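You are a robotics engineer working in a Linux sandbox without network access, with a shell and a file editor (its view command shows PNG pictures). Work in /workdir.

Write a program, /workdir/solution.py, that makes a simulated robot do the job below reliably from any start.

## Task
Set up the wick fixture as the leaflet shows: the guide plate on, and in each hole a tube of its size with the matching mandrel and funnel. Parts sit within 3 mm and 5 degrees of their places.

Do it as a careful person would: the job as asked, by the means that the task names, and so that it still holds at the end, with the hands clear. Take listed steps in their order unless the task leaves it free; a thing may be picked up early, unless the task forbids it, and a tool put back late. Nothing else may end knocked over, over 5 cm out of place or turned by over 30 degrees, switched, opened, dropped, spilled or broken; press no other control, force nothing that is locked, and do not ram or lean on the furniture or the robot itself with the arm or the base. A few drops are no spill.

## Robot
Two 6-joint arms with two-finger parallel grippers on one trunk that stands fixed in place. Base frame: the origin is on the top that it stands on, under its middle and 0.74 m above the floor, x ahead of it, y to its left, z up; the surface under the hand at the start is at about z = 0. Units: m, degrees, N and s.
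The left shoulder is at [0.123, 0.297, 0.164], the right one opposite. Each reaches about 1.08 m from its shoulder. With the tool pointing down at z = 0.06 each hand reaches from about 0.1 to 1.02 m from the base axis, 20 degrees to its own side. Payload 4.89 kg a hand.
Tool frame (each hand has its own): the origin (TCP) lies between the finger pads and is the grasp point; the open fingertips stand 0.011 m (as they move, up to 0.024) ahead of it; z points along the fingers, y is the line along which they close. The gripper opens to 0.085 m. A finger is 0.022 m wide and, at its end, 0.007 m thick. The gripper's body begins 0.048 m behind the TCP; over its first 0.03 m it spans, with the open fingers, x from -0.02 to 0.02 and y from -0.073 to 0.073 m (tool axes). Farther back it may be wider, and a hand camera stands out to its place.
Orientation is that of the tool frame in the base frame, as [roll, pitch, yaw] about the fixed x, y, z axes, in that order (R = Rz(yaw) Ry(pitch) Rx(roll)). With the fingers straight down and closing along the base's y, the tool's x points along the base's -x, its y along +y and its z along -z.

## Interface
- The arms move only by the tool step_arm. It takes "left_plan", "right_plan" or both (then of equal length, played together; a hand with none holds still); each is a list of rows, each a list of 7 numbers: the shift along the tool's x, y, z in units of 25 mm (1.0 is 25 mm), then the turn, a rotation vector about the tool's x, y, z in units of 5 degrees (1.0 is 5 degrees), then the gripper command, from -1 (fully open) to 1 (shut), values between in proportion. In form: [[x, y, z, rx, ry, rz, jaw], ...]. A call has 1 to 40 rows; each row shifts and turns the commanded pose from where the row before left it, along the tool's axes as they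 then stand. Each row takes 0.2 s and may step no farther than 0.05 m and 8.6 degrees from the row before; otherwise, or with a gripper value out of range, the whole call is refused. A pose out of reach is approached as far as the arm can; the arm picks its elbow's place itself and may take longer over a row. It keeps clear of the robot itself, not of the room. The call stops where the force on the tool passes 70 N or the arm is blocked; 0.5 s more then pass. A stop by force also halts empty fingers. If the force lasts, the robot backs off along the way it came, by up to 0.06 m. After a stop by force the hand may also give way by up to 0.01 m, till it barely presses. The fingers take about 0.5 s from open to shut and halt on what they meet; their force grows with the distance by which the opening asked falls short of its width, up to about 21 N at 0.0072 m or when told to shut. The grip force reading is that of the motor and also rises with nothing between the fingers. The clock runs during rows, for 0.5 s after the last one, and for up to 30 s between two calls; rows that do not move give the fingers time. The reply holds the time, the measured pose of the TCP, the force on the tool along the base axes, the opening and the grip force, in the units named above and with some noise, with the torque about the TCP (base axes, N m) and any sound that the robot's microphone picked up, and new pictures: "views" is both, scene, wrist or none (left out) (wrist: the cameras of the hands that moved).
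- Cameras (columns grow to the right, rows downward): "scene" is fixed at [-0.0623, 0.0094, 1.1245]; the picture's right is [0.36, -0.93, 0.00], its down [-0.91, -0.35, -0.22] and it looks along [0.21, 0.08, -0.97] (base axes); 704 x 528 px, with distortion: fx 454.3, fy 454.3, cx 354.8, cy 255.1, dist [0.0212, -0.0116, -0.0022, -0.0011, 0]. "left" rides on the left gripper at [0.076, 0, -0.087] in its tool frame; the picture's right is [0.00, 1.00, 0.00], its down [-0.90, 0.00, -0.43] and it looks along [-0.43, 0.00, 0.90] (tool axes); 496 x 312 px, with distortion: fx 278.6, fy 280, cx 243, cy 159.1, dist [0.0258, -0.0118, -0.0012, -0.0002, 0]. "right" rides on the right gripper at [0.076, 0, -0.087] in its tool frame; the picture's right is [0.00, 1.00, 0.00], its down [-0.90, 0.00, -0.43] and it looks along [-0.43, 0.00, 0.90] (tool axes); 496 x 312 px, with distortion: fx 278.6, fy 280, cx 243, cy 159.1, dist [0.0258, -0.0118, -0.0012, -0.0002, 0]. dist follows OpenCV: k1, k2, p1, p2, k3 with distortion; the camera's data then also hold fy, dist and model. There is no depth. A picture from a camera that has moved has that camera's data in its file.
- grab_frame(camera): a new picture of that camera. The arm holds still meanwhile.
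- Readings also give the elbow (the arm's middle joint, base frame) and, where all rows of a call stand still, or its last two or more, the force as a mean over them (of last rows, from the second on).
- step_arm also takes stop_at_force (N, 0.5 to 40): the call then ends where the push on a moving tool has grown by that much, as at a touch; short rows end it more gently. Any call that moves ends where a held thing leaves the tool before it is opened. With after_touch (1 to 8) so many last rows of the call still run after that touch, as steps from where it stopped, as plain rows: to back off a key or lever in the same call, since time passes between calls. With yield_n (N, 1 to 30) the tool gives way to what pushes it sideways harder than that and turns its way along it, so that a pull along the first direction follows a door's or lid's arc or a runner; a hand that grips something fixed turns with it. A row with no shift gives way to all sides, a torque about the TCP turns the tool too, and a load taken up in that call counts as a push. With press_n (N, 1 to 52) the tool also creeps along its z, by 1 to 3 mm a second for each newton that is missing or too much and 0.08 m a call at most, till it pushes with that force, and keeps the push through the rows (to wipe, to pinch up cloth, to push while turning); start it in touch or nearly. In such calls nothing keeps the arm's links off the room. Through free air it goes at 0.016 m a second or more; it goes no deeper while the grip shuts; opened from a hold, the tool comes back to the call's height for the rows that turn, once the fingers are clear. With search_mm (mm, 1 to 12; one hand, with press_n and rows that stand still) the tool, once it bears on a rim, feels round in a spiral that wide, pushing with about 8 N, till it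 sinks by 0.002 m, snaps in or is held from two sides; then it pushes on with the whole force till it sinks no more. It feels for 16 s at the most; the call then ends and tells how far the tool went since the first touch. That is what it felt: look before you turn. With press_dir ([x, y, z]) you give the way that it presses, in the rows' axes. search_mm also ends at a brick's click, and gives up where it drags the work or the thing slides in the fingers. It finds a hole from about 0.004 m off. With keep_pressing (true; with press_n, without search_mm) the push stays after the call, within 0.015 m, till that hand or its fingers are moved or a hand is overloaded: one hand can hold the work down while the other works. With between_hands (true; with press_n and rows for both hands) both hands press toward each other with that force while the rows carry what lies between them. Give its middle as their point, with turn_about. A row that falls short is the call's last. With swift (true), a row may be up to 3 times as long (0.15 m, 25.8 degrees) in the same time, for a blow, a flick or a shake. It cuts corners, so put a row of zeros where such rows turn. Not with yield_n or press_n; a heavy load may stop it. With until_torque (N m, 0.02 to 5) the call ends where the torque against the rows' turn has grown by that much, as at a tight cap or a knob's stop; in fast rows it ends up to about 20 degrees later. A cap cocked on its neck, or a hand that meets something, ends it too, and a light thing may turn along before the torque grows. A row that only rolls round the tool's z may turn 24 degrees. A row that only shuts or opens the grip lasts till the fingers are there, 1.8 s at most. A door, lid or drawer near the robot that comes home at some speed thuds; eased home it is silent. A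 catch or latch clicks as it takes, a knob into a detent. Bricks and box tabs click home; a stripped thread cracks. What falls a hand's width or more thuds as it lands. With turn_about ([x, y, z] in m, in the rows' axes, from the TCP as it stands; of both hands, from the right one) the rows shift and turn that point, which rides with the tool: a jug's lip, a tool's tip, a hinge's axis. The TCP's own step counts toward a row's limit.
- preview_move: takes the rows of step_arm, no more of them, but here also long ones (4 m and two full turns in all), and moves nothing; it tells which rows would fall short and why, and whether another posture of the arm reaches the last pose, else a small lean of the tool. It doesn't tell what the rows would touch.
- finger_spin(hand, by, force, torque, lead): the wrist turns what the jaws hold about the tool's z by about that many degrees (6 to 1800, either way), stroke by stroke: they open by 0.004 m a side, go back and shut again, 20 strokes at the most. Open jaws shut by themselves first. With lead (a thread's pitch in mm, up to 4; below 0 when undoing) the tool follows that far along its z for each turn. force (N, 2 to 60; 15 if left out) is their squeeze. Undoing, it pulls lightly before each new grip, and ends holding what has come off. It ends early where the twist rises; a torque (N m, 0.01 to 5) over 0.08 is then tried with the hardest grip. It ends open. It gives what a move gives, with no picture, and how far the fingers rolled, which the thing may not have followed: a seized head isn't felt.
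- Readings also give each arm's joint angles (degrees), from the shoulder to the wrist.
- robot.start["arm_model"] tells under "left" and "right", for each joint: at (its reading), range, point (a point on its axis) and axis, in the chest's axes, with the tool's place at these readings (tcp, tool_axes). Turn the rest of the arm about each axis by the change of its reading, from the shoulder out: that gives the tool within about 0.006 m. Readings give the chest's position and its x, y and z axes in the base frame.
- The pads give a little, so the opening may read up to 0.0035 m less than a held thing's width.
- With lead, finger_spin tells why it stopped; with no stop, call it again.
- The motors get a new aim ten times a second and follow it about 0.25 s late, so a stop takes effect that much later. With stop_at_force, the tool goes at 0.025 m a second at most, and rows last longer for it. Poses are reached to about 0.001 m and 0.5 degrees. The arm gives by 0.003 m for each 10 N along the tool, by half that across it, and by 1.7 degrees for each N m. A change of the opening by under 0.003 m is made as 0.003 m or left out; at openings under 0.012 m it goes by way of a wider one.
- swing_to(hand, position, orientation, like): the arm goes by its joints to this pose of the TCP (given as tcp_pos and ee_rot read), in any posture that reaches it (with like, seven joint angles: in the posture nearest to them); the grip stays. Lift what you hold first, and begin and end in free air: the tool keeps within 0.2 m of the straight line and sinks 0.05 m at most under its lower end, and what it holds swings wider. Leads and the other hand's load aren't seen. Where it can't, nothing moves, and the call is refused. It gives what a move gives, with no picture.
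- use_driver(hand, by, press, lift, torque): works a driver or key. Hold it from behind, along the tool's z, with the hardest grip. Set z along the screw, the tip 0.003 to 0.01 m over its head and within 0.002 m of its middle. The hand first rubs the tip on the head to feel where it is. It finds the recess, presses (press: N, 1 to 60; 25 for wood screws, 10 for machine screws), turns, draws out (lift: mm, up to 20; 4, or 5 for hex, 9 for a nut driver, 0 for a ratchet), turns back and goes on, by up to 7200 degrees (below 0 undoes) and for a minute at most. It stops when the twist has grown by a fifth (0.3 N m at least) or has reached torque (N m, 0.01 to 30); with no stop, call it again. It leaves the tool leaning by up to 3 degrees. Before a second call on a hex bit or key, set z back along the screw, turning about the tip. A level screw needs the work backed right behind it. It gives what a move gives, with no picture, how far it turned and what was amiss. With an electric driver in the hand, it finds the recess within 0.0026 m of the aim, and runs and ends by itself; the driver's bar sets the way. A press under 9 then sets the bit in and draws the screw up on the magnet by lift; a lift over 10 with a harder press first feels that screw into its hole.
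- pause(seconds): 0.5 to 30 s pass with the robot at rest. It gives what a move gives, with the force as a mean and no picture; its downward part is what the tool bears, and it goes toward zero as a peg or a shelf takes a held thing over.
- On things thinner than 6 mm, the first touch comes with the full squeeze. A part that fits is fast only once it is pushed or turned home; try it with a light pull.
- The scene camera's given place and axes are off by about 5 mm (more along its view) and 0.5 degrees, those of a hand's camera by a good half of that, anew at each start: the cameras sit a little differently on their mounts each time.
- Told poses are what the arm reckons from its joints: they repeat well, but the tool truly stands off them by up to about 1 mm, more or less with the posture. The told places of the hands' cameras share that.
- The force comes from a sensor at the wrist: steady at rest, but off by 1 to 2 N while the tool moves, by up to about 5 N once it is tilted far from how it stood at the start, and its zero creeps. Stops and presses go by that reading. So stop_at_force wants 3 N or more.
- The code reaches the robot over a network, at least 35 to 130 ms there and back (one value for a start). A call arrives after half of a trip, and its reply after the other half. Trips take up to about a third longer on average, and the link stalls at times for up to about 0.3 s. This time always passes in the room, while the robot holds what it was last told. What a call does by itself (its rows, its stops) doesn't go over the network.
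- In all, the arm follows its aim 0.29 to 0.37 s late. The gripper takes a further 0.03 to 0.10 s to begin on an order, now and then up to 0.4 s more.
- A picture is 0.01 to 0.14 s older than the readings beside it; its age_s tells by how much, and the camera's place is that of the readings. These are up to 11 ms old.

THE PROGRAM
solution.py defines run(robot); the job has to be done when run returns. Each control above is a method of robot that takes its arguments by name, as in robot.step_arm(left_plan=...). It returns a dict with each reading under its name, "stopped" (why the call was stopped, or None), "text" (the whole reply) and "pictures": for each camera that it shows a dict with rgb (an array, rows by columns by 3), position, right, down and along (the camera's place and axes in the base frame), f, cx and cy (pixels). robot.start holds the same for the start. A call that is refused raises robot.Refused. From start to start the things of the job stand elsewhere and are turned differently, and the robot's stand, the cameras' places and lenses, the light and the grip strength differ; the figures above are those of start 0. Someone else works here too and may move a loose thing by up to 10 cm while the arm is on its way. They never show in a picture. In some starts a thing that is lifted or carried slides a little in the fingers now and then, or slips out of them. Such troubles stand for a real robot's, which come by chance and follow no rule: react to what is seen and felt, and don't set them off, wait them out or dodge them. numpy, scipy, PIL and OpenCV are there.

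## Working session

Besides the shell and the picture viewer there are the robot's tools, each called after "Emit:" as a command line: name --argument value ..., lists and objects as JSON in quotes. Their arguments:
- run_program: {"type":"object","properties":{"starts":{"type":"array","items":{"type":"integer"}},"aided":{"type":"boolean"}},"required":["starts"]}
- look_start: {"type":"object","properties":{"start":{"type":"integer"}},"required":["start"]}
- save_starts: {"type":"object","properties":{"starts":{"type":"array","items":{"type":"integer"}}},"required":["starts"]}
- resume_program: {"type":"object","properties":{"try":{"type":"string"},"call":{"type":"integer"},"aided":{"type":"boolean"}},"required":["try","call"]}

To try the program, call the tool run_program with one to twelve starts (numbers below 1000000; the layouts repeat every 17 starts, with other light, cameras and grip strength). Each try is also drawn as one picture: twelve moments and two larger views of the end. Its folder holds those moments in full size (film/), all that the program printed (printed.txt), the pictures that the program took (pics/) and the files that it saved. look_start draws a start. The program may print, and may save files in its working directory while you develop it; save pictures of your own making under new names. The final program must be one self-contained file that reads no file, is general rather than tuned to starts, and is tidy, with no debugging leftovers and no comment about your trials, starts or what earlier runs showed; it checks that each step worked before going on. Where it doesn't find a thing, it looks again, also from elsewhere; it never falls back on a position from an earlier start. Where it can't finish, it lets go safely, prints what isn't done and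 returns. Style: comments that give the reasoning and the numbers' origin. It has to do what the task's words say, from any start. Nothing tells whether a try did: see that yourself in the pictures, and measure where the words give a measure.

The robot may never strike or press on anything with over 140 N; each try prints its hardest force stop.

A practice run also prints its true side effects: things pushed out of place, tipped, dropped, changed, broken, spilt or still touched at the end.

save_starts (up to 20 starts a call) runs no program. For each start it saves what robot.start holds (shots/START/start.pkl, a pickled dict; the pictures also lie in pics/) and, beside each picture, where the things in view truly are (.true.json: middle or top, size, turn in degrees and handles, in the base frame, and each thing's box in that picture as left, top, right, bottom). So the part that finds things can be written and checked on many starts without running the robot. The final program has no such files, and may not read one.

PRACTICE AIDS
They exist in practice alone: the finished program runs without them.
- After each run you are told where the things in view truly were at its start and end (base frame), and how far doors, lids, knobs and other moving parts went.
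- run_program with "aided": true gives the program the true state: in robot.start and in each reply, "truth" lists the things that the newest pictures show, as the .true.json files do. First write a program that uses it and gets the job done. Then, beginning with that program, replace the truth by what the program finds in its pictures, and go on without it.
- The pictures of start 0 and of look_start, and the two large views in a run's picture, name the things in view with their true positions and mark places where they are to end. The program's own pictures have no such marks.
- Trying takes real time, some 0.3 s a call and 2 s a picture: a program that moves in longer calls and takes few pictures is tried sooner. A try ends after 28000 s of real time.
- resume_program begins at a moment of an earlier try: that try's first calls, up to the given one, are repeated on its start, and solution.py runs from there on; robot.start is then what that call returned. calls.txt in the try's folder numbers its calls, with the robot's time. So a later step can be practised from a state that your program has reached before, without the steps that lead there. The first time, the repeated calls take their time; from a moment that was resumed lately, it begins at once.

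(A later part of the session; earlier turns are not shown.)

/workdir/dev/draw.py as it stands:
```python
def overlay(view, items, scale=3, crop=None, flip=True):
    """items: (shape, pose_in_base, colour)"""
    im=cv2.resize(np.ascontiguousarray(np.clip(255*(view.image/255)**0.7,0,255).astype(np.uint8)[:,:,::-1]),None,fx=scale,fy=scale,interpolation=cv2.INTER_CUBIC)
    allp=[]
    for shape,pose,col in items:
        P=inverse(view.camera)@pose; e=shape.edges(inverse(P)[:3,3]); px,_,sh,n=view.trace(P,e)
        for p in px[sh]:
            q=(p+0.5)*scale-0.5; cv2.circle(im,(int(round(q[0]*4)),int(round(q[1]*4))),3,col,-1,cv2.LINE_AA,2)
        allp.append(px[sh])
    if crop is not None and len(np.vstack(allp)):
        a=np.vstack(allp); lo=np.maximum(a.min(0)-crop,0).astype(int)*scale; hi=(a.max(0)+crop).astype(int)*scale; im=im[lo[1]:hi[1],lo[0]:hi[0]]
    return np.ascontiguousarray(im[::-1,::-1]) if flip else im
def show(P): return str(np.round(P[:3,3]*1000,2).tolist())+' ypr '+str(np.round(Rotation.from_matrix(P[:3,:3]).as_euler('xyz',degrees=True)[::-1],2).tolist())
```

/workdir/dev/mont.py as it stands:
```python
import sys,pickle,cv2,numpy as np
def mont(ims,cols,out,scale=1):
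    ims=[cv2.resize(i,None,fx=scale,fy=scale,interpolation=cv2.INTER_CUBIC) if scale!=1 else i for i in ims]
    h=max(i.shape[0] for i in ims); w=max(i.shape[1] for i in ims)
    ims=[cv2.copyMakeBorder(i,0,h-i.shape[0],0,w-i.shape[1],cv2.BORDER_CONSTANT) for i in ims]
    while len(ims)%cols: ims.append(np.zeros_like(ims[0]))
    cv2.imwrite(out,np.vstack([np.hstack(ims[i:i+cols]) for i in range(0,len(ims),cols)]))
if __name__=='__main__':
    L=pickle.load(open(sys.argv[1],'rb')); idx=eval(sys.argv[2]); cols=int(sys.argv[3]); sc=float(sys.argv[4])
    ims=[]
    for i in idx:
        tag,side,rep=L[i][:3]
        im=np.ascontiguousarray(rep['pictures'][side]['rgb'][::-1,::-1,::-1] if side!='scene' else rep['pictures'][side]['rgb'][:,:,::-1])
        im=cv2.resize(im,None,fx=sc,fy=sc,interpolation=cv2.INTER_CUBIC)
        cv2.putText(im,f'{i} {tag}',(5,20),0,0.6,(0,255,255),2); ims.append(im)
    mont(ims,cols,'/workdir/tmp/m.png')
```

```bash
cd /workdir; cat dev/p5_place.py
```

```text
# ---------------------------------------------------------------- what is known of the table

@dataclass(eq=False)
class Part:
    kind: str
    wide: bool
    pose: np.ndarray
    seat: int = None        # which of SEATS it has been put in; the plate counts as in seat 0

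    @property
    def shape(self):
        return PLATE if self.kind == "plate" else SHAPES[self.kind, self.wide]

    def __str__(self):
        return "guide plate" if self.kind == "plate" else ("wide " if self.wide else "narrow ") + self.kind

    def solid(self):
        if self.kind == "plate":
            return bar_solid(self.pose, PLATE_SIZE)
        return cylinder(*apply(self.pose, [(0, 0, 0), (0, 0, self.shape.length)]), self.shape.radius)

    def balls(self, pose):
        """Rows of x, y, z, radius that fill the part at this pose."""
        if self.kind == "plate":
            centres = list(itertools.product(np.linspace(-0.115, 0.115, 20), (-0.012, 0, 0.012), [-0.005]))
            radii = np.full(len(centres), 0.0065)
        else:
            radius, length = self.shape.radius, self.shape.length
            heights = np.linspace(radius, length - radius, int(length / radius))
            centres, radii = heights[:, None] * UP, np.full(len(heights), 1.1 * radius)
        return np.column_stack([apply(pose, centres), radii])


def leaflet_solids(leaflet):
    """The sheet in strips, each as thick as the stand behind it, and the stand's foot."""
    strip = SHEET_HEIGHT / 6
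    sheet = [Solid(leaflet @ frame(pitch=SHEET_LEAN) @ frame((0.025, 0, (row + 0.5) * strip + 2 * MM)),
                   (0.027, SHEET_WIDTH / 2, strip / 2)) for row in range(6)]
    return sheet + [Solid(leaflet @ frame((0.6 * STAND_DEPTH, 0, 0.04)), (0.4 * STAND_DEPTH, SHEET_WIDTH / 2, 0.04))]


def rack_holes(rack):
    return [rack @ frame((seat, 0, RACK_FLOOR - RACK_SIZE[2])) for seat in SEATS]


def copper(views, rack):
    """How much redder than blue the rods in a rack look."""
    points = np.vstack([apply(hole, np.linspace(0.05, 0.10, 12)[:, None] * UP) for hole in rack_holes(rack)])
    colours = []
    for view in views:
        _, index, shown = view.shows(apply(inverse(view.camera), points))
        colours.append(view.image[index][shown])
    red, green, blue = np.vstack(colours).T
    return float(np.mean((red - blue) / (red + green + blue + 40)))


PARKED = (0.35, 0.62, 0.36, 0, 0)
# Where the left hand takes its survey pictures (x, y, z, yaw, pitch); the right one mirrors it.
# All are above the leaflet.  The second round sees what the arms and the leaflet hide in the first.
ROUNDS = (((0.38, 0.52, 0.36, 0, 35), (0.50, 0.45, 0.36, 0, 20), (0.44, 0.12, 0.36, 0, 10), (0.32, 0.14, 0.36, 0, 35)),
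          ((0.22, 0.72, 0.36, 0, 35), (0.52, 0.66, 0.36, -30, 15), (0.58, 0.30, 0.36, 0, 15),
           (0.30, 0.28, 0.34, -70, 10), (0.20, 0.14, 0.33, -20, 30), (0.34, -0.04, 0.33, 0, 30)))


class Workplace:
    """The two hands, and the things that they have to find and keep clear of."""

    def __init__(self, robot):
        self.hands = [Hand(robot, side) for side in ("left", "right")]
        self.leaflet = self.block = None
        self.racks, self.parts = [], []

    def room(self, without=()):
        """Everything on the table as solids; what has not been found yet may be anywhere."""
        if self.leaflet is None:
            return [Solid(frame((0.80, 0, 0)), (0.45, 1.0, 0.27))]
        # The table ends some 0.16 m behind the stand's middle; things as tall as the leaflet stand beyond.
        solids = leaflet_solids(self.leaflet) + [Solid(shifted(frame(self.leaflet[:3, 3]), (0.78, 0, 0)), (0.50, 1.5, 0.27))]
        if not self.parts:
            return solids       # till the parts are found, the hands stay above the tallest of them
        solids += [bar_solid(self.block, BLOCK_SIZE)] + [bar_solid(rack, RACK_SIZE) for rack in self.racks]
        solids += [cylinder(*apply(self.block, [(post, 0, 0), (post, 0, PIN_TOP - BLOCK_SIZE[2])]), 0.006) for post in POSTS]
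        return solids + [part.solid() for part in self.parts if part not in without]

    def other(self, hand):
        return self.hands[1 - self.hands.index(hand)]

    def station(self, hand, station):
        x, y, z, yaw, pitch = station
        return tool((x, y * hand.arm.inward, z), yaw * hand.arm.inward, pitch)

    def gap(self, hand, poses, opening, without=(), load=None):
        """For each pose, the least gap to anything while the other arm is parked."""
        other = self.other(hand)
        robot = MAST + other.arm.solids(self.station(other, PARKED), FULLY_OPEN)
        room_gap, robot_gap = hand.arm.gaps(np.asarray(poses), opening, self.room(without), robot, load)
        return np.minimum(room_gap, robot_gap)

    def go(self, hand, pose, without=(), load=None):
        """Bring a hand to a pose by a clear way."""
        other = self.other(hand)
        room, robot = self.room(without), MAST + other.arm.solids(other.pose, other.opening)
        way = route(hand.coordinates(hand.aim), hand.coordinates(pose),
                    lambda poses: hand.arm.gaps(poses, hand.opening, room, robot, load))
        if way is None:
            raise Setback(f"the {hand.side} arm finds no clear way")
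        hand.follow(way, preview=True)

    def park(self, hand):
        pose = self.station(hand, PARKED)
        if np.linalg.norm((hand.aim - pose)[:3]) > 0.02:
            self.go(hand, pose)

    def call(self, hand):
        """Give the table to this hand."""
        self.park(self.other(hand))

    def look(self, hand, without=()):
        """A picture in which whatever stands in front of other things is marked, save these parts."""
        view, other = hand.look(), self.other(hand)
        # Of its own arm, a camera can see the links from the base to the forearm.
        view.hide_solids(MAST + hand.arm.solids(hand.pose, hand.opening)[:5] + other.arm.solids(other.pose, other.opening))
        if self.leaflet is not None:
            view.hide_solids(leaflet_solids(self.leaflet))
        for part in self.parts:
            if part not in without and part.kind != "plate":
                balls = part.balls(part.pose)
                view.hide_balls(balls[:, :3], balls[:, 3])
        return view

    def look_round(self, hand, stations, without=()):
        self.call(hand)
        views = []
        for station in stations:
            self.go(hand, self.station(hand, station))
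            views.append(self.look(hand, without))
        return views

    def survey(self):
        """Find everything, and learn how both cameras sit."""
        for hand in self.hands:
            if hand.aim[2, 3] < PARKED[2]:
                hand.line_to(shifted(hand.aim, (PARKED[2] - hand.aim[2, 3]) * UP))
        # The hand that is farther out on its own side parks first.
        hands = sorted(self.hands, key=lambda hand: hand.aim[1, 3] * hand.arm.inward)
        views = []
        for stations in ROUNDS:
            for hand in hands:
                views += self.look_round(hand, stations)
            try:
                if self.block is None:
                    self.find_fixture(views, hands[::-1])
                return self.find_parts(views)
            except Setback as setback:
                dbg("survey setback", setback)  #D
                failure = setback
        raise failure

    def find_fixture(self, views, hands):
        leaflet, share = find_leaflet(views)
        dbg("leaflet", leaflet, share)  #D
        if share < 0.25:
            raise Setback("the leaflet was not found")
        self.leaflet = leaflet
        for view in views:
            view.hide_solids(leaflet_solids(leaflet))
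        block, score = find_bars(views, BLOCK, 6)[0]
        dbg("block", block, score)  #D
        if score < 0.4:
            raise Setback("the fixture was not found")
        for hand in hands:
            hand.block = self.calibrate(hand, block)
        self.block = hands[0].block

    def calibrate(self, hand, block):
        """Turning and tilting the hand over the block tells the camera's own error from the block's place."""
        self.call(hand)
        side = hand.arm.inward
        poses = np.array([tool(block[:3, 3], side * yaw, pitch) @ frame((0, 0, -ahead)) for yaw, pitch, ahead
                          in ((0, 35, 0.19), (50, 0, 0.15), (0, -20, 0.20), (-40, 0, 0.26), (-110, 0, 0.15), (-40, 0, 0.14))])
        views = []
        for pose in poses[self.gap(hand, poses, FULLY_OPEN) > ROBOT_MARGIN]:
            self.go(hand, pose)
            views.append(self.look(hand))
        if len(views) < 3:
            raise Setback(f"the {hand.side} hand cannot look at the fixture")
        block, _ = best_match(views, BLOCK, around(block, x=(0.008, 0.002), y=(0.008, 0.002), yaw=(2, 1)), blur=3)
        block, support = calibrate(views, block)
        dbg("calibrated", hand.side, len(views), block, support, hand.mount.fix)  #D
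        if support < 0.6:
            raise Setback("the fixture does not look as it should")
        return block

    def find_parts(self, views):
        # Long straight edges abound, so a rack is known by the rods that stand in it.
        stem = SHAPES["tube", False].sunk(RACK_SIZE[2])
        racks = [(np.mean([best_match(views, stem, around(hole, x=(0.003, 0.001), y=(0.003, 0.001)), blur=1.0)[1]
                           for hole in rack_holes(rack)]), rack) for rack, _ in find_bars(views, RACK, 24)[:6]]
        racks = sorted(racks, key=lambda pair: -pair[0])
        dbg("racks", np.array([r[0] for r in racks]), *[r[1] for r in racks[:2]], [copper(views, r[1]) for r in racks[:2]])  #D
        if len(racks) < 2 or racks[1][0] < 0.3:
            raise Setback("the racks were not found")
        racks = sorted((rack for _, rack in racks[:2]), key=lambda rack: -copper(views, rack))
        # A rod's size is told later, from close by; till then it counts as wide.
        parts = [Part(kind, True, hole) for kind, rack in zip(("tube", "mandrel"), racks) for hole in rack_holes(rack)]
        for view in views:
            view.hide_solids([bar_solid(self.block, BLOCK_SIZE)] + [bar_solid(rack, RACK_SIZE) for rack in racks])
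        plates = [match for match in find_bars(views, PLATE, 16) if np.linalg.norm((match[0] - self.block)[:2, 3]) > 0.04]
        dbg("plate", plates[0][0], [round(s, 2) for _, s in plates[:3]])  #D
        if plates[0][1] < 0.45:
            raise Setback("the guide plate was not found")
        parts.append(Part("plate", True, plates[0][0]))
        for wide in (True, False):
            for place, strength in funnel_candidates(views, wide, 2):
                dbg("funnel", wide, place, strength)  #D
                if strength < 0.15:
                    raise Setback("a funnel was not found")
                parts.append(Part("funnel", wide, frame((*place, 0))))
        self.racks, self.parts = racks, parts
```

```bash
cd /workdir; cat dev/p6_job.py dev/devlog.py dev/build.sh
```

```text
# ------------------------------------------------------------------------------------ the job

@dataclass
class Kind:
    """How a kind of part is held and where it ends."""
    grip_depth: float       # how far below its top the fingertips go
    seated: float           # height of its origin in the finished fixture
    entry: float            # height of its origin when it just touches what it goes into or onto
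    tolerance: float        # anything that it can catch on is much higher above its seat than this
    push: float             # N that end a careful descent; the reading wanders by 2 N


KINDS = {"plate": Kind(0.0075, PLATE_TOP, PIN_TOP + PLATE_SIZE[2], 0.0025, 6.0),
         "tube": Kind(0.027, 0.008, PLATE_TOP, 0.004, 5.0),
         "mandrel": Kind(0.022, 0.0205, 0.118, 0.004, 4.0),
         "funnel": Kind(0.015, 0.108, 0.1455, 0.004, 4.0)}
HOVER = 0.010           # gap at which the hand stops for a last look
PLAY = 0.009            # gap between each open finger and the part
TIGHT = 0.003           # least gap to other things at a grasp


def width_of(part):
    return PLATE_SIZE[1] if part.kind == "plate" else 2 * part.shape.radius


def grasps(part):
    """Tool poses that take a part as it stands, with what speaks against each."""
    kind = KINDS[part.kind]
    if part.kind == "plate":
        tops = [(apply(part.pose, (along, 0, 0)), 200 * abs(along)) for along in (0, -0.02, 0.02)]
        yaws = heading(part.pose[:2, 0]) + np.array([0, 180])
    else:
        tops, yaws = [(apply(part.pose, part.shape.length * UP), 0)], np.arange(-180, 180, 15)
    poses, costs = [], []
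    for (top, cost), yaw, pitch in itertools.product(tops, yaws, (0, 15, -15, 30, -25, 45, 55)):
        # The middle of the pads' last 22 mm goes over the part, their lowest corner to the grip depth.
        corner = 0.011 * (np.cos(np.radians(pitch)) + abs(np.sin(np.radians(pitch))))
        poses.append(tool(top + (corner - kind.grip_depth) * UP, yaw, pitch)
                     @ frame((0, 0, 0.011 - fingertip(width_of(part)))))
        costs.append(cost + 0.1 * abs(pitch) + 0.01 * abs(wrap(yaw)))
    return np.array(poses), np.array(costs)


def raised(poses, height):
    poses = np.array(poses)
    poses[..., 2, 3] += height
    return poses


def tightness(gaps):
    """The cost of a gap: none from the usual margin up, and no way at all under the least."""
    return np.where(gaps < TIGHT, np.inf, np.maximum(ROOM_MARGIN - gaps, 0) / MM)


class Job(Workplace):
    """Takes the parts to the fixture, one by one."""

    def in_seat(self, kind, seat=0):
        return next((part for part in self.parts if part.kind == kind and part.seat == seat), None)

    def free_seat(self, part):
        if part.kind == "plate":
            return 0
        return next((seat for seat, wide in enumerate(SEAT_IS_WIDE)
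                     if wide == part.wide and not self.in_seat(part.kind, seat)), None)

    def goal(self, block, part, seat):
        along = 0 if part.kind == "plate" else SEATS[seat]
        return block @ frame((along, 0, KINDS[part.kind].seated - BLOCK_SIZE[2]))

    def column(self, hand, poses, rise, opening, without):
        """The least gap while the hand comes straight down to each pose."""
        return np.min([self.gap(hand, raised(poses, height), opening, without) for height in (0, rise / 2, rise)], axis=0)

    # -- choosing how to hold a part

    def setting(self, hand, part, held, goal, rise):
        """The best tool pose that has a held part at its goal, and its cost; round parts may be turned at will."""
        turns = (0, 180) if part.kind == "plate" else range(0, 360, 15)
        poses = np.array([goal @ frame(yaw=turn) for turn in turns]) @ inverse(held)
        costs = tightness(self.column(hand, poses, rise, width_of(part) + 2 * PLAY, [part]))
        costs += 0.01 * np.abs([wrap(tool_angles(pose)[0]) for pose in poses])
        return poses[costs.argmin()], costs.min()

    def plan(self, part, hands):
        """The hand and the grasp that best serve both ends of the trip."""
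        kind, seat = KINDS[part.kind], self.free_seat(part)
        goal = self.goal(self.block, part, seat or 0)
        poses, costs = grasps(part)
        options = []
        for hand in hands:
            total = costs + tightness(self.column(hand, poses, kind.grip_depth + HOVER, width_of(part) + 2 * PLAY, [part]))
            # Other things being equal, each hand keeps to its own side.
            total += 2 * (part.pose[1, 3] * hand.arm.inward < 0)
            options += [(cost, hand, pose) for cost, pose in zip(total, poses)]
        best = np.inf, None, None
        for cost, hand, pose in sorted(options, key=lambda option: option[0])[:40]:
            if cost < best[0]:
                cost += self.setting(hand, part, inverse(pose) @ part.pose, goal, kind.entry - kind.seated + HOVER)[1]
                best = min(best, (cost, hand, pose), key=lambda option: option[0])
        if best[1] is None:
            raise Setback(f"no hand can take the {part} where it is")
        dbg("plan", part, best[1].side, best[0], best[2][:3, 3], tool_angles(best[2]))  #D
        return best[1:]

    # -- seeing where a part is

    def locate(self, views, part):
        """Fit a part that stands about where it was last seen; tells how well the pictures bear it out."""
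        if part.kind == "plate":
            pose, _ = best_match(views, PLATE, around(part.pose, x=(0.008, 0.001), y=(0.008, 0.001), yaw=(2, 1)), blur=2)
            part.pose, support = fit(views, PLATE, pose, (3, 3, 0.1, 0.05, 0.05, 2))
        elif part.kind == "funnel":
            pose, _ = best_match(views, part.shape, around(part.pose, x=(0.012, 0.001), y=(0.012, 0.001)))
            part.pose, support = fit(views, part.shape, pose, (3, 3, 0.1, 0.05, 0.05, 0.05))
        else:
            # One picture cannot tell how far off a thin rod is; the hole that it stands in can.
            rack = min(self.racks, key=lambda rack: np.linalg.norm((rack - part.pose)[:2, 3]))
            rack, _ = best_match(views, RACK, around(rack, x=(0.004, 0.001), y=(0.004, 0.001), yaw=(1, 1)))
            rack, _ = fit(views, RACK, rack, (2, 2, 0.1, 0.05, 0.05, 1), reaches=(3, 2, 1.5))
            hole = min(rack_holes(rack), key=lambda hole: np.linalg.norm((hole - part.pose)[:2, 3]))
            mouth = hole @ frame((0, 0, RACK_SIZE[2] - RACK_FLOOR))
            poses = around(hole, mouth, pitch=(3, 0.5), roll=(3, 0.5))
            dbg("   rack", rack, _)  #D
            fits = []
            for wide in (True, False):
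                shape = SHAPES[part.kind, wide].sunk(RACK_SIZE[2])
                pose, _ = fit(views, shape, best_match(views, shape, poses)[0], (0.4, 0.4, 0.1, 1, 1, 0.05), mouth, reaches=(3, 2, 1.5))
                fits.append((best_match(views, shape, [pose], blur=0.8)[1], _, wide, pose))
            dbg("   sizes", [(round(a, 2), round(b, 2)) for a, b, *_ in fits])  #D
            _, support, part.wide, part.pose = max(fits, key=lambda result: result[0])
        dbg("  located", part, part.pose, support, truth_of(part))  #D
        return support

    def in_hand(self, hand, views, part, held):
        """Where a part now sits in the fingers: it can slide and swing between the pads, but not across them."""
        pads = frame((0, 0, fingertip(hand.opening) - 0.011))
        before = held  #D
        if part.kind in ("plate", "funnel"):
            held, _ = best_match(views, part.shape, around(held, pads, x=(0.008, 0.002), z=(0.014, 0.002), pitch=(12, 2)), True, 2, 10)
            held, score = best_match(views, part.shape, around(held, pads, x=(0.002, 0.0005), z=(0.002, 0.0005), pitch=(2, 0.5)), True, 1.2, 10)
            held, support = fit(views, part.shape, held, (1, 0.7, 1, 0.5, 1, 0.5), pads, True, (3, 2, 1.5, 1.5))
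        else:
            score = 0
            held, support = fit(views, part.shape, held, (0.5, 1, 0.02, 0.3, 0.02, 0.02), pads, True, (3, 2, 1.5, 1.5))
        dbg("  in hand", inverse(pads) @ held @ inverse(before) @ pads, score, support, "opening", hand.opening, truth_of(part, views[-1].tool @ held))  #D
        if support < 0.3:
            raise Setback(f"the {part} is not seen in the fingers")
        return held

    def sight_seat(self, hand, views, part, seat):
        """The part's goal as this picture shows it, from the thing that it goes into or onto."""
        if part.kind == "plate":
            pose, support = fit(views, BLOCK, hand.block, (1, 1, 0.1, 0.05, 0.05, 0.3))
            goal = self.goal(pose, part, seat)
        elif part.kind == "tube":
            pose, support = fit(views, PLATE, self.in_seat("plate").pose, (1, 1, 0.1, 0.05, 0.05, 0.3))
            goal = self.goal(hand.block, part, seat)
            goal[:2, 3] = apply(pose, (SEATS[seat], 0, 0))[:2]
        else:
            tube = self.in_seat("tube", seat)
            shape, goal = tube.shape.sunk(PLATE_TOP - KINDS["tube"].seated), self.goal(hand.block, part, seat)
            pose, _ = best_match(views, shape, around(self.goal(hand.block, tube, seat), x=(0.002, 0.0005), y=(0.002, 0.0005)))
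            pose, support = fit(views, shape, pose, (1, 1, 0.1, 0.3, 0.3, 0.05), pose @ frame((0, 0, shape.length)), reaches=(2, 1.5, 1.5))
            goal[:2, 3] = apply(pose, shape.length * UP)[:2]
        dbg("  seat", goal, support, (goal - self.goal(hand.block, part, seat))[:2, 3] * 1000)  #D
        if support < 0.3:
            raise Setback(f"the place for the {part} does not look as it should")
        return goal

    # -- moving a part

    def pick(self, part):
        """Take a part and lift it free; returns the hand and the part's pose in it."""
        kind = KINDS[part.kind]
        hand, grasp = self.plan(part, self.hands)
        self.call(hand)
        hand.grip(width_of(part) + 2 * PLAY + 0.012)
        stands = np.array([raised(grasp, kind.grip_depth) @ frame((0, 0, -0.06)), raised(grasp, kind.grip_depth + 0.06)])
        self.go(hand, stands[int(self.gap(hand, stands[:1], hand.opening)[0] < ROOM_MARGIN)])
        views = [self.look(hand, [part])]
        if self.locate(views, part) < 0.4:
            raise Setback(f"the {part} is not where it was")
        _, grasp = self.plan(part, [hand])
        hand.grip(width_of(part) + 2 * PLAY)
        self.go(hand, raised(grasp, kind.grip_depth + HOVER))
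        views.append(self.look(hand, [part]))
        before = part.pose
        if self.locate(views[1:], part) < 0.4 or np.linalg.norm((part.pose - before)[:3, 3]) > 4 * MM:
            raise Setback(f"the {part} has moved")
        self.locate(views, part)
        poses, _ = grasps(part)
        grasp = poses[np.linalg.norm((poses - grasp)[:, :3], axis=(1, 2)).argmin()]
        hand.line_to(raised(grasp, kind.grip_depth + HOVER))
        if not hand.feel(-(kind.grip_depth + HOVER) * UP, 4.0):
            raise Setback(f"the fingers met something at the {part}")
        hand.grip(0.0)
        dbg("gripped", hand.opening, hand.force, (hand.pose - grasp)[:3, 3] * 1000)  #D
        if abs(hand.opening - width_of(part)) > 0.004:
            raise Setback(f"the fingers missed the {part}")
        held = inverse(hand.pose) @ part.pose
        hand.line_to(raised(hand.aim, 0.02 + (part.kind in ("tube", "mandrel")) * 0.03), 0.015)
        self.look(hand)  #D
        dbg("  lifted", truth_of(part, hand.pose @ held))  #D
        return hand, held

    def put(self, hand, part, held):
        kind, seat = KINDS[part.kind], self.free_seat(part)
        rise = kind.entry - kind.seated + HOVER
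        goal = self.goal(hand.block, part, seat)
        pose, _ = self.setting(hand, part, held, goal, rise)
        for _ in range(3):
            # Two pictures from either side of the seat: the part stays put in them while all
            # behind it shifts, so that a hole in line with it cannot pass for its tip.
            views = []
            for aside in (-0.012, 0.012):
                self.go(hand, raised(pose, rise + HOVER) @ frame((0, aside, 0)), [part], part.balls(held))
                views.append(self.look(hand, [part, self.in_seat("tube", seat)]))
            dbg('  prior', truth_of(part, hand.pose @ held))  #D
            held = self.in_hand(hand, views, part, held)
            for view in views:
                balls = part.balls(view.tool @ held)
                view.hide_balls(balls[:, :3], balls[:, 3])
            goal = self.sight_seat(hand, views, part, seat)
            now = pose @ held
            if part.kind == "plate":
                goal = goal @ frame(yaw=180 * (goal[:3, 0] @ now[:3, 0] < 0))
            else:
                goal = along_axis(goal[:3, 3], UP) @ inverse(along_axis((0, 0, 0), now[:3, 2])) @ shifted(now, -now[:3, 3])
            error, pose = inverse(now) @ goal, goal @ inverse(held)
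            dbg("  error", error)  #D
            if np.linalg.norm(error[:3, 3]) < 4 * MM and lean(error) < 2:
                break
        hand.line_to(raised(pose, rise))
        bottom = (goal @ inverse(held))[2, 3]
        for attempt in range(6):
            free = hand.feel((bottom - hand.pose[2, 3] - 3 * MM) * UP, kind.push)
            dbg("  feel", free, (hand.pose[2, 3] - bottom) * 1000, hand.force, hand.opening)  #D
            if hand.pose[2, 3] - bottom < kind.tolerance:
                break
            if hand.force[2] > 1.5 or attempt % 2:
                hand.search(kind.push + 1, 3 * MM)
                dbg("  search", (hand.pose[2, 3] - bottom) * 1000, (hand.pose @ held - goal)[:2, 3] * 1000, hand.force, hand.opening)  #D
        else:
            raise Setback(f"the {part} does not go home")
        hand.grip(width_of(part) + 2 * PLAY)
        hand.line_to(raised(hand.aim, kind.grip_depth + 0.04), 0.02)
        part.pose, part.seat = goal, seat
        view = self.look(hand, [part])
        shape = PLATE if part.kind == "plate" else part.shape.sunk(0 if part.kind == "funnel" else kind.entry - kind.seated)
        pose, _ = best_match([view], shape, around(goal, x=(0.001, 0.0005), y=(0.001, 0.0005), z=(0.014, 0.001)))
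        pose, support = fit([view], shape, pose, (0.7, 0.7, 3, 0.5, 0.5, 0.5), reaches=(2, 1.5, 1.5))
        dbg("check", part, inverse(goal) @ pose, support, truth_of(part))  #D
        if part.kind == "plate":
            part.pose = self.goal(hand.block, part, 0)


def run(robot):
    job = Job(robot)
    job.survey()
    for kind in KINDS:
        for part in [part for part in job.parts if part.kind == kind]:
            try:
                if kind in ("mandrel", "funnel") and sum(p.kind == "tube" and p.seat is not None for p in job.parts) < 4:
                    return
                hand, held = job.pick(part)
                job.put(hand, part, held)
            except Setback as e:
                dbg("SETBACK", e, [(h.opening, h.pose[:3, 3]) for h in job.hands])
                robot.grab_frame(camera="scene")
                for h in job.hands:
                    if h.asked_opening < 0.08 and h.pose[2, 3] < 0.33:
                        job.look(h); dbg("   now", truth_of(part))
                        h.grip(0.05); h.line_to(raised(h.aim, 0.1)); job.look(h); dbg("   now", truth_of(part))
                if kind == "plate": return
    for hand in job.hands:
        job.park(hand)


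# ======================= development wrapper (not part of the final program) =======================
import pickle as _pickle, time as _time, traceback as _traceback, builtins as _builtins
_LOG = []
_real_run = run
def _pack(reply):
    if not isinstance(reply, dict): return reply
    out = dict(reply)
    if out.get("pictures"):
        out["pictures"] = {c: {**p, "rgb": cv2.imencode(".png", np.ascontiguousarray(p["rgb"]))[1].tobytes()} for c, p in out["pictures"].items()}
    return out
class _Logged:
    def __init__(self, robot):
        self._robot = robot; self.start = robot.start; self.Refused = robot.Refused; self.t = 0.0; self.pics = 0
        _LOG.append(("start", {}, _pack(robot.start)))
    def __getattr__(self, name):
        def call(**kw):
            try:
                reply = getattr(self._robot, name)(**kw)
            except self._robot.Refused as e:
                _LOG.append((name, kw, {"refused": str(e)})); dbg("REFUSED", name, e); raise
            if reply.get("stopped") and not kw.get("stop_at_force"): dbg("STOPPED", reply["stopped"])
            _LOG.append((name, kw, _pack(reply))); self.t = reply.get("time_s", self.t)
            return reply
        return call
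_R = [None]
_OUT = open("debug.txt", "w")
def dbg(*a):
    print(f"[{len(_LOG) - 1} t{_R[0].t:.0f}]", *[_fmt(x) for x in a], file=_OUT, flush=True)
def _fmt(x):
    if isinstance(x, np.ndarray) and x.shape == (4, 4):
        return str(np.round(x[:3, 3] * 1000, 1).tolist()).replace(" ", "") + str(np.round(Rotation.from_matrix(x[:3, :3]).as_euler("xyz", degrees=True)[::-1], 1).tolist()).replace(" ", "")
    if isinstance(x, np.ndarray): return str(np.round(x.astype(float), 4).tolist()).replace(" ", "")
    if isinstance(x, (float, np.floating)): return f"{x:.4g}"
    return x
def truth_of(part, pose=None):
    """nearest true thing of that kind in the newest reply that has any (aided runs only)"""
    for _, _, r in _LOG[::-1]:
        if r.get("truth") is not None:
            T = [t for t in r["truth"] if (" " + part.kind) in t["name"]]
            if not T: return "T-"
            last = [r for _, _, r in _LOG if "left_tcp_pos" in r][-1]
            c = apply(part.pose if pose is None else pose, (0, 0, -0.005 if part.kind == "plate" else part.shape.length / 2))
            t = min(T, key=lambda t: np.linalg.norm(t["centre"] - c))
            return f"T[{t['name'].split()[0]} {np.round((c - t['centre']) * 1000, 1).tolist()} tilt {t['tilt']} yaw {t['yaw']}]".replace(", ", ",")
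    return ""
def run(robot):
    _R[0] = _Logged(robot); t0 = _time.process_time()
    try:
        _real_run(_R[0])
    except Exception:
        dbg(_traceback.format_exc()); print("CRASH", _traceback.format_exc().splitlines()[-1])
    finally:
        _pickle.dump(_LOG, open("log.pkl", "wb"))
        print("calls", len(_LOG), "pics", sum(l[0] == "grab_frame" for l in _LOG), "sim", _R[0].t, "cpu", round(_time.process_time() - t0))
#!/bin/bash
# build.sh dev | final
cd /workdir/dev
if [ "$1" = final ]; then cat p[0-9]_*.py | grep -v '#D$' > ../solution.py; else cat p[0-9]_*.py devlog.py > ../solution.py; fi
python -m py_compile ../solution.py && wc -l ../solution.py; rm -rf ../__pycache__
```

```bash
cd /workdir; for s in 32 33; do echo == $s; grep -v -E "rack |sizes|located|plan|calibrated|funnel (True|False)" runs/013_start$s/debug.txt | cut -c1-220; done; cat dev/lg.py dev/rp.py
```

```text
== 32
[30 t28] leaflet [445.0,-40.0,0.0][0.0,0.0,0.0] 0.6995
[30 t28] block [290.0,-29.0,30.0][91.0,-0.0,0.0] 0.6042
[68 t72] racks [0.7916,0.5088,0.2254,0.083,0.0347,0.0] [351.0,251.0,40.0][90.0,-0.0,0.0] [349.0,-310.0,40.0][90.0,-0.0,0.0] [0.26928040385246277, 0.03078790195286274]
[68 t72] plate [152.8,123.6,10.0][127.0,-0.0,0.0] [0.79, 0.28, 0.24]
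[79 t87] gripped 0.036 [-0.8,1.1,1.6] [-0.4207,-0.3693,-0.0839]
[81 t88]   lifted T[guide [0.6,0.4,0.3] tilt 0 yaw 127.0]
[87 t96]   prior T[guide [-0.7,0.7,0.0] tilt 0 yaw -90.0]
[87 t96]   in hand [-0.1,-0.5,-0.4][0.1,0.2,0.1] 0.5877 0.9394 opening 0.036 T[guide [0.2,0.5,0.5] tilt 0 yaw -90.0]
[87 t96]   seat [290.0,-30.0,72.2][89.8,0.0,-0.0] 0.8302 [0.063,-0.0386]
[87 t96]   error [0.2,-0.4,-0.3][0.1,0.2,-0.1]
[89 t100]   feel False 0.5026 [0.5,0.5,-2.3] 0.036
[92 t103] check guide plate [0.1,0.1,0.6][-0.1,-0.1,-0.0] 0.9573 T[guide [-0.0,0.0,0.2] tilt 0 yaw -90.0]
[103 t116] gripped 0.0099 [0.5,-0.6,-0.1] [0.3265,-0.1957,0.0958]
[105 t117]   lifted T[narrow [-0.2,-0.1,-0.4] tilt 0 yaw -90.0]
[111 t122]   prior T[narrow [0.0,0.5,0.5] tilt 0 yaw -135.0]
[111 t122]   in hand [-0.9,-0.2,-0.0][0.0,-0.0,-0.1] 0 0.9415 opening 0.0099 T[narrow [0.6,0.4,0.7] tilt 0 yaw -135.0]
[111 t122]   seat [290.2,-52.9,8.2][89.8,0.0,-0.0] 0.8983 [0.3266,-0.4214]
[111 t122]   error [-0.7,0.1,-0.0][-0.0,0.1,-0.1]
[113 t128]   feel False -0.1471 [0.3,-0.3,0.2] 0.0099
[116 t131] check narrow tube [1.1,-0.4,0.2][-0.0,0.1,-0.1] 0.9592 T[narrow [0.2,-0.9,0.2] tilt 0 yaw -135.0]
[127 t146] gripped 0.012 [0.1,-0.1,-0.1] [0.4156,-0.0283,-0.6348]
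[129 t148]   lifted T[wide [0.1,0.4,-0.2] tilt 0 yaw -90.0]
[135 t154]   prior T[wide [-0.1,0.3,-0.5] tilt 0 yaw -180.0]
[135 t154]   in hand [-0.9,-0.2,-0.0][0.0,0.0,0.1] 0 0.8253 opening 0.012 T[wide [0.2,-0.2,-0.5] tilt 0 yaw -180.0]
[135 t154]   seat [290.1,-97.7,8.2][89.8,0.0,-0.0] 0.9022 [0.4484,-0.2612]
[135 t154]   error [0.1,0.6,0.0][-0.0,-0.1,0.1]
[137 t157]   feel False 51.98 [0.1,-0.6,0.4] 0.012
[138 t158]   feel False 51.88 [0.3,-0.4,0.4] 0.012
[138 t158] STOPPED stopped in row 2 (left hand): it sank and bears again, or is held from two sides; the commanded pose is now the measured one
[139 t167]   search 9.478 [0.5458,-0.1355] [0.6,0.1,0.4] 0.012
[140 t169]   feel False 9.478 [0.2,0.1,0.4] 0.012
[141 t170]   feel False 9.478 [0.1,0.0,0.4] 0.012
[141 t170] STOPPED stopped in row 2 (left hand): it sank and bears again, or is held from two sides; the commanded pose is now the measured one
[142 t174]   search 9.478 [0.4026,0.2258] [-0.3,-0.2,-0.2] 0.012
[143 t175]   feel False 9.478 [-0.1,-0.5,-0.1] 0.012
[144 t176]   feel False 9.478 [0.0,-0.2,-0.3] 0.012
[144 t176] STOPPED stopped in row 2 (left hand): it sank and bears again, or is held from two sides; the commanded pose is now the measured one
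[145 t185]   search -0.6217 [-0.7807,0.2451] [0.4,0.4,0.6] 0.012
[145 t185] SETBACK the wide tube does not go home [(0.012, array([ 0.2892, -0.0986,  0.1139])), (0.0851, array([ 0.3496, -0.6202,  0.3615]))]
[147 t185]    now T[wide [0.1,-44.6,0.0] tilt 0 yaw -90.0]
[150 t188]    now T[wide [0.1,-44.6,0.0] tilt 0 yaw -90.0]
[161 t201] gripped 0.012 [0.4,-0.2,0.1] [0.0071,0.0033,0.0936]
[163 t203]   lifted T[wide [0.2,-0.5,0.0] tilt 0 yaw -90.0]
[165 t208] SETBACK the left arm was held up on its way [(0.012, array([ 0.2821, -0.1068,  0.2106])), (0.0851, array([ 0.3496, -0.6202,  0.3615]))]
[167 t208]    now T[narrow [0.4,-44.6,0.0] tilt 0 yaw -90.0]
[169 t212] Traceback (most recent call last):
  File "solution.py", line 1326, in run
    job.put(hand, part, held)
    ~~~~~~~^^^^^^^^^^^^^^^^^^
  File "solution.py", line 1276, in put
    self.go(hand, raised(pose, rise + HOVER) @ frame((0, aside, 0)), [part], part.balls(held))
    ~~~~~~~^^^^^^^^^^^^^^^^^^^^^^^^^^^^^^^^^^^^^^^^^^^^^^^^^^^^^^^^^^^^^^^^^^^^^^^^^^^^^^^^^^^
  File "solution.py", line 945, in go
    hand.follow(way, preview=True)
    ~~~~~~~~~~~^^^^^^^^^^^^^^^^^^^
  File "solution.py", line 647, in follow
    raise Setback(f"the {self.side} arm was held up on its way")
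<run_path>.Setback: the left arm was held up on its way

During handling of the above exception, another exception occurred:

Traceback (most recent call last):
  File "solution.py", line 1387, in run
    _real_run(_R[0])
    ~~~~~~~~~^^^^^^^
  File "solution.py", line 1333, in run
    h.grip(0.05); h.line_to(raised(h.aim, 0.1)); job.look(h); dbg("   now", truth_of(part))
                  ~~~~~~~~~^^^^^^^^^^^^^^^^^^^^
  File "solution.py", line 654, in line_to
    self.follow([end], stride)
    ~~~~~~~~~~~^^^^^^^^^^^^^^^
  File "solution.py", line 647, in follow
    raise Setback(f"the {self.side} arm was held up on its way")
<run_path>.Setback: the left arm was held up on its way

== 33
[30 t26] leaflet [424.0,89.0,0.0][-4.0,0.0,0.0] 0.6243
[30 t26] block [289.0,17.0,30.0][90.0,-0.0,0.0] 0.7774
[68 t65] racks [0.854,0.5594,0.2072,0.078,0.0177,0.0002] [349.0,301.0,40.0][90.0,-0.0,0.0] [349.0,-260.0,40.0][90.0,-0.0,0.0] [0.23719343543052673, 0.04592924937605858]
[68 t65] plate [69.6,177.0,10.0][168.0,0.0,0.0] [0.8, 0.3, 0.25]
[79 t80] gripped 0.0361 [0.8,-0.4,-0.1] [0.0237,0.154,0.3035]
[81 t81]   lifted T[guide [-0.7,-0.0,0.5] tilt 0 yaw 168.0]
[87 t86]   prior T[guide [-0.3,0.5,0.2] tilt 0 yaw 90.0]
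[87 t86]   in hand [0.1,-0.2,-0.2][-0.1,0.1,0.0] 0.5976 0.9734 opening 0.0361 T[guide [-0.5,-0.2,0.3] tilt 0 yaw 90.0]
[87 t86]   seat [289.7,19.6,72.1][90.1,-0.0,-0.0] 0.84 [0.137,0.0099]
[87 t86]   error [-0.0,-0.3,-0.2][-0.1,0.1,-0.0]
[89 t91]   feel False 0.5681 [0.1,-0.1,-1.6] 0.0361
[92 t93] check guide plate [-0.1,0.1,0.4][0.2,-0.1,0.0] 1 T[guide [-0.3,-0.4,0.1] tilt 0 yaw 90.0]
[103 t109] gripped 0.0103 [0.4,-0.1,0.5] [1.0326,0.0677,-0.3247]
[105 t111]   lifted T[narrow [-0.9,-0.4,0.4] tilt 0 yaw -90.0]
[111 t115]   prior T[narrow [0.4,-0.3,0.2] tilt 0 yaw -60.0]
[111 t115]   in hand [0.1,0.3,0.0][0.0,-0.0,-0.1] 0 0.9127 opening 0.0103 T[narrow [0.3,-0.1,-0.1] tilt 0 yaw -60.0]
[111 t115]   seat [289.6,-2.8,8.1][90.1,-0.0,-0.0] 0.9441 [-0.0442,0.0566]
[111 t115]   error [-0.3,0.1,0.0][0.0,0.1,0.0]
[113 t118]   feel False 51.8 [0.5,-0.6,0.8] 0.0103
[114 t119]   feel False 51.8 [0.5,-0.5,0.7] 0.0103
[114 t119] STOPPED stopped in row 2 (left hand): it sank and bears again, or is held from two sides; the commanded pose is now the measured one
[115 t128]   search 9.703 [-1.158,-0.617] [0.8,0.2,0.4] 0.0103
[116 t130]   feel False 9.703 [0.9,0.0,0.6] 0.0103
[117 t131]   feel False 9.703 [1.0,-0.1,0.4] 0.0103
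[117 t131] STOPPED stopped in row 2 (left hand): it sank and bears again, or is held from two sides; the commanded pose is now the measured one
[118 t141]   search 9.203 [-2.4569,-1.4783] [1.8,0.7,1.3] 0.0103
[119 t142]   feel False 9.203 [0.4,0.9,1.3] 0.0103
[120 t143]   feel False 9.203 [0.3,0.3,1.1] 0.0103
[120 t143] STOPPED stopped in row 2 (left hand): it sank and bears again, or is held from two sides; the commanded pose is now the measured one
[121 t154]   search -1.197 [-1.5521,-1.6739] [0.8,-0.1,1.2] 0.0099
[121 t154] SETBACK the narrow tube does not go home [(0.0099, array([ 0.2904, -0.001 ,  0.1136])), (0.0851, array([ 0.3485, -0.6207,  0.3595]))]
[123 t154]    now T[wide [-0.2,-45.3,0.0] tilt 0 yaw -90.0]
[126 t158]    now T[wide [-0.2,-45.3,0.0] tilt 0 yaw -90.0]
[137 t171] gripped 0.0122 [0.6,-0.4,0.9] [0.3848,-0.2803,-0.1056]
[139 t173]   lifted T[wide [0.4,-0.1,0.2] tilt 0 yaw -90.0]
[145 t178]   prior T[wide [-0.3,0.2,0.5] tilt 0 yaw -45.0]
[145 t178]   in hand [0.3,-0.3,0.0][-0.0,-0.0,0.1] 0 0.9462 opening 0.0122 T[wide [-0.4,-0.1,0.5] tilt 0 yaw -45.0]
[145 t178]   seat [289.0,-47.4,8.1][90.1,-0.0,-0.0] 0.962 [-0.6994,0.5509]
[145 t178]   error [0.9,-0.4,0.0][0.0,-0.1,-0.0]
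[147 t184]   feel False 9.788 [1.2,-0.5,0.8] 0.0122
[148 t185]   feel False 9.788 [0.6,-0.7,0.9] 0.0122
[148 t185] STOPPED stopped in row 2 (left hand): it sank and bears again, or is held from two sides; the commanded pose is now the measured one
[149 t190]   search -0.01196 [1.3836,-0.1631] [0.7,-0.2,0.2] 0.0122
[150 t191]   feel False -0.01196 [0.8,-0.2,0.5] 0.0122
[153 t194] check wide tube [-1.0,0.4,1.0][-0.0,-0.1,0.0] 0.9796 T[wide [-1.0,-0.4,0.1] tilt 0 yaw -45.0]
[164 t206] gripped 0.0125 [2.4,-0.4,0.0] [0.1415,-0.4568,0.0925]
[166 t208]   lifted T[wide [0.0,-0.2,-0.4] tilt 1 yaw -90.0]
[172 t213]   prior T[wide [4.4,5.9,-0.3] tilt 12 yaw -106.0]
[172 t213]   in hand [0.3,0.1,0.0][-0.0,-0.0,0.2] 0 0.5159 opening 0.016 T[wide [4.3,5.6,-0.3] tilt 12 yaw -106.0]
[172 t213]   seat [289.7,-3.0,8.1][90.1,-0.0,-0.0] 0.7838 [0.106,-0.1354]
[172 t213]   error [-0.1,-0.5,0.0][0.0,-0.1,-0.1]
[174 t216]   feel False 66.49 [0.2,-3.9,-0.4] 0.0122
[175 t217]   feel False 66.09 [-1.0,-3.1,-0.8] 0.0122
[175 t217] STOPPED stopped in row 2 (left hand): it sank and bears again, or is held from two sides; the commanded pose is now the measured one
[176 t236]   search 28.29 [14.5972,12.5012] [0.8,-0.6,1.1] 0.0122
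[177 t237]   feel False 28.29 [0.8,-0.3,0.6] 0.0122
[178 t238]   feel False 28.19 [0.3,-0.6,1.1] 0.0122
[179 t246]   search 27.79 [22.769,8.9682] [-0.6,0.0,5.6] 0.0122
[180 t247]   feel False 27.89 [-0.5,0.5,1.9] 0.0122
[181 t264]   search 27.99 [21.142,10.5262] [0.3,-1.1,6.6] 0.0122
[182 t265]   feel False 28.29 [0.2,-0.4,1.8] 0.0122
[183 t282]   search 27.89 [18.5037,11.109] [1.8,-1.2,5.2] 0.0122
[183 t282] SETBACK the narrow tube does not go home [(0.0122, array([ 0.299 , -0.0053,  0.1431])), (0.0851, array([ 0.3485, -0.6207,  0.3595]))]
[185 t282]    now T[narrow [60.7,323.7,-3.0] tilt 1 yaw -44.0]
[188 t286]    now T[wide [-65.3,262.7,54.0] tilt 90 yaw 176.0]
[199 t298] gripped 0.0099 [1.1,0.1,0.7] [-1.6756,0.5915,-0.4852]
[201 t300]   lifted T[narrow [0.7,-0.2,-0.3] tilt 0 yaw -90.0]
[207 t305]   prior T[narrow [4.9,4.6,-0.3] tilt 11 yaw -90.0]
[207 t305]   in hand [0.4,-0.7,0.0][0.0,0.0,0.1] 0 0.6516 opening 0.0137 T[narrow [4.2,4.1,-0.3] tilt 11 yaw -90.0]
[207 t305]   seat [289.8,-3.1,8.1][90.1,-0.0,-0.0] 0.7953 [0.1506,-0.2028]
[207 t305]   error [0.1,-1.0,0.0][0.0,-0.1,-0.1]
[209 t308]   feel False 63.97 [-2.2,-3.7,-0.3] 0.0099
[210 t309]   feel False 63.97 [-0.2,-1.0,0.5] 0.0099
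[211 t319]   search 63.57 [-10.7415,-9.17] [0.8,-1.2,6.8] 0.0099
[212 t320]   feel False 63.67 [0.5,-1.1,1.5] 0.0099
[213 t321]   feel False 63.67 [0.9,-0.5,1.8] 0.0099
[214 t338]   search 61.57 [-11.5137,-8.899] [0.6,1.6,5.7] 0.0099
[215 t339]   feel False 61.77 [0.6,-0.7,1.2] 0.0099
[216 t340]   feel False 61.57 [0.4,-0.7,1.3] 0.0099
[216 t340] STOPPED stopped in row 2 (left hand): it sank and bears again, or is held from two sides; the commanded pose is now the measured one
[217 t350]   search 22.47 [-19.0074,-6.9515] [0.6,-0.5,0.9] 0.0099
[217 t350] SETBACK the narrow tube does not go home [(0.0099, array([ 0.2762, -0.0105,  0.1371])), (0.0851, array([ 0.3485, -0.6207,  0.3595]))]
[219 t350]    now T[wide [-65.1,307.8,54.0] tilt 90 yaw 176.0]
[222 t353]    now T[wide [-65.1,307.8,54.0] tilt 90 yaw 176.0]
import pickle,cv2,numpy as np,glob
def load(path):
    if not path.endswith('.pkl'): path=sorted(glob.glob(f'/workdir/runs/{path}*/log.pkl'))[-1]
    L=pickle.load(open(path,'rb'))
    for n,k,r in L:
        if isinstance(r,dict) and r.get('pictures'):
            for p in r['pictures'].values(): p['rgb']=cv2.imdecode(np.frombuffer(p['rgb'],np.uint8),1)
    return L
def pics(L):
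    out=[]; last=L[0][2]
    for i,(n,k,r) in enumerate(L):
        if n=='grab_frame': out.append((i,k['camera'],r['pictures'][k['camera']],last))
        elif 'left_tcp_pos' in r: last=r
    return out
if __name__=='__main__':
    import sys
    from mont import mont
    P=pics(load(sys.argv[1])); sel=eval(sys.argv[2]); sc=float(sys.argv[4]); ims=[]
    for i,s,p,_ in P:
        if i in sel:
            im=np.ascontiguousarray(p['rgb'][::-1,::-1,::-1]) if s!='scene' else np.ascontiguousarray(p['rgb'][:,:,::-1])
            im=cv2.resize(im,None,fx=sc,fy=sc,interpolation=cv2.INTER_CUBIC if sc>1 else cv2.INTER_AREA); cv2.putText(im,f'{i} {s}',(5,15),0,0.5,(0,255,255),1); ims.append(im)
    mont(ims,int(sys.argv[3]),'/workdir/tmp/m.png')
# offline tools: replay a log through the current code
import glob,sys,time,lg
for f in sorted(glob.glob('/workdir/dev/p[0-9]_*.py')): exec(compile(open(f).read(),f,'exec'))
exec(open('/workdir/dev/draw.py').read())
from mont import mont
_src=open('/workdir/dev/devlog.py').read(); exec(_src[_src.index('def _fmt'):_src.index('def run(')])
_LOG=[]; QUIET=[False]
def dbg(*a):
    if not QUIET[0]: print(f'[{len(_LOG)-1}]',*[_fmt(x) for x in a])
class End(Exception): pass
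class Replay:
    class Refused(Exception): pass
    def __init__(s,L,stop=10**9): s.L=L; s.start=L[0][2]; _LOG[:]=L[:1]; s.stop=stop
    def __getattr__(s,name):
        def call(**kw):
            if name=='preview_move' and s.L[len(_LOG)][0]!=name: return {'text':''}
            while name!='preview_move' and s.L[len(_LOG)][0]=='preview_move': _LOG.append(s.L[len(_LOG)])
            i=len(_LOG)
            if i>=min(len(s.L),s.stop+1) or s.L[i][0]!=name: raise End(f'{i} {name}')
            _LOG.append(s.L[i]); return s.L[i][2]
        return call
def rp(r,s):
    a,b,c=r[s+'_ee_rot']; return frame(r[s+'_tcp_pos'],c,b,a)
def ctx(name):
    """job after the survey (cached), and the log"""
    import pickle,os
    L=lg.load(name); job=Job(Replay(L)); c=f'/workdir/tmp/ctx_{name}.pkl'
    if os.path.exists(c):
        fx,bl,job.leaflet,job.block,job.racks,pp=pickle.load(open(c,'rb')); job.parts=[Part(*p) for p in pp]
        for h,f,b in zip(job.hands,fx,bl): h.mount.fix=f; h.block=b
    else:
        QUIET[0]=True; job.survey(); QUIET[0]=False
        pickle.dump(([h.mount.fix for h in job.hands],[h.block for h in job.hands],job.leaflet,job.block,job.racks,[(p.kind,p.wide,p.pose) for p in job.parts]),open(c,'wb'))
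    return job,L
def view_at(job,L,i):
    side=L[i][1]['camera']; h=job.hands[side=='right']; last=[r for _,_,r in L[:i] if 'left_tcp_pos' in r][-1]
    for k in job.hands: k._read(last)
    _LOG[:]=L[:i+1]
    v=View(L[i][2]['pictures'][side],h.mount,h.opening); v.hand=h; return v
def true_pose(L,i,kind,near):
    T=[t for t in L[i][2]['truth'] if ' '+kind in t['name']]; t=min(T,key=lambda t:np.linalg.norm(np.array(t['centre'])-near)); return t
G,R_,Y=(0,255,0),(0,0,255),(0,255,255)
```

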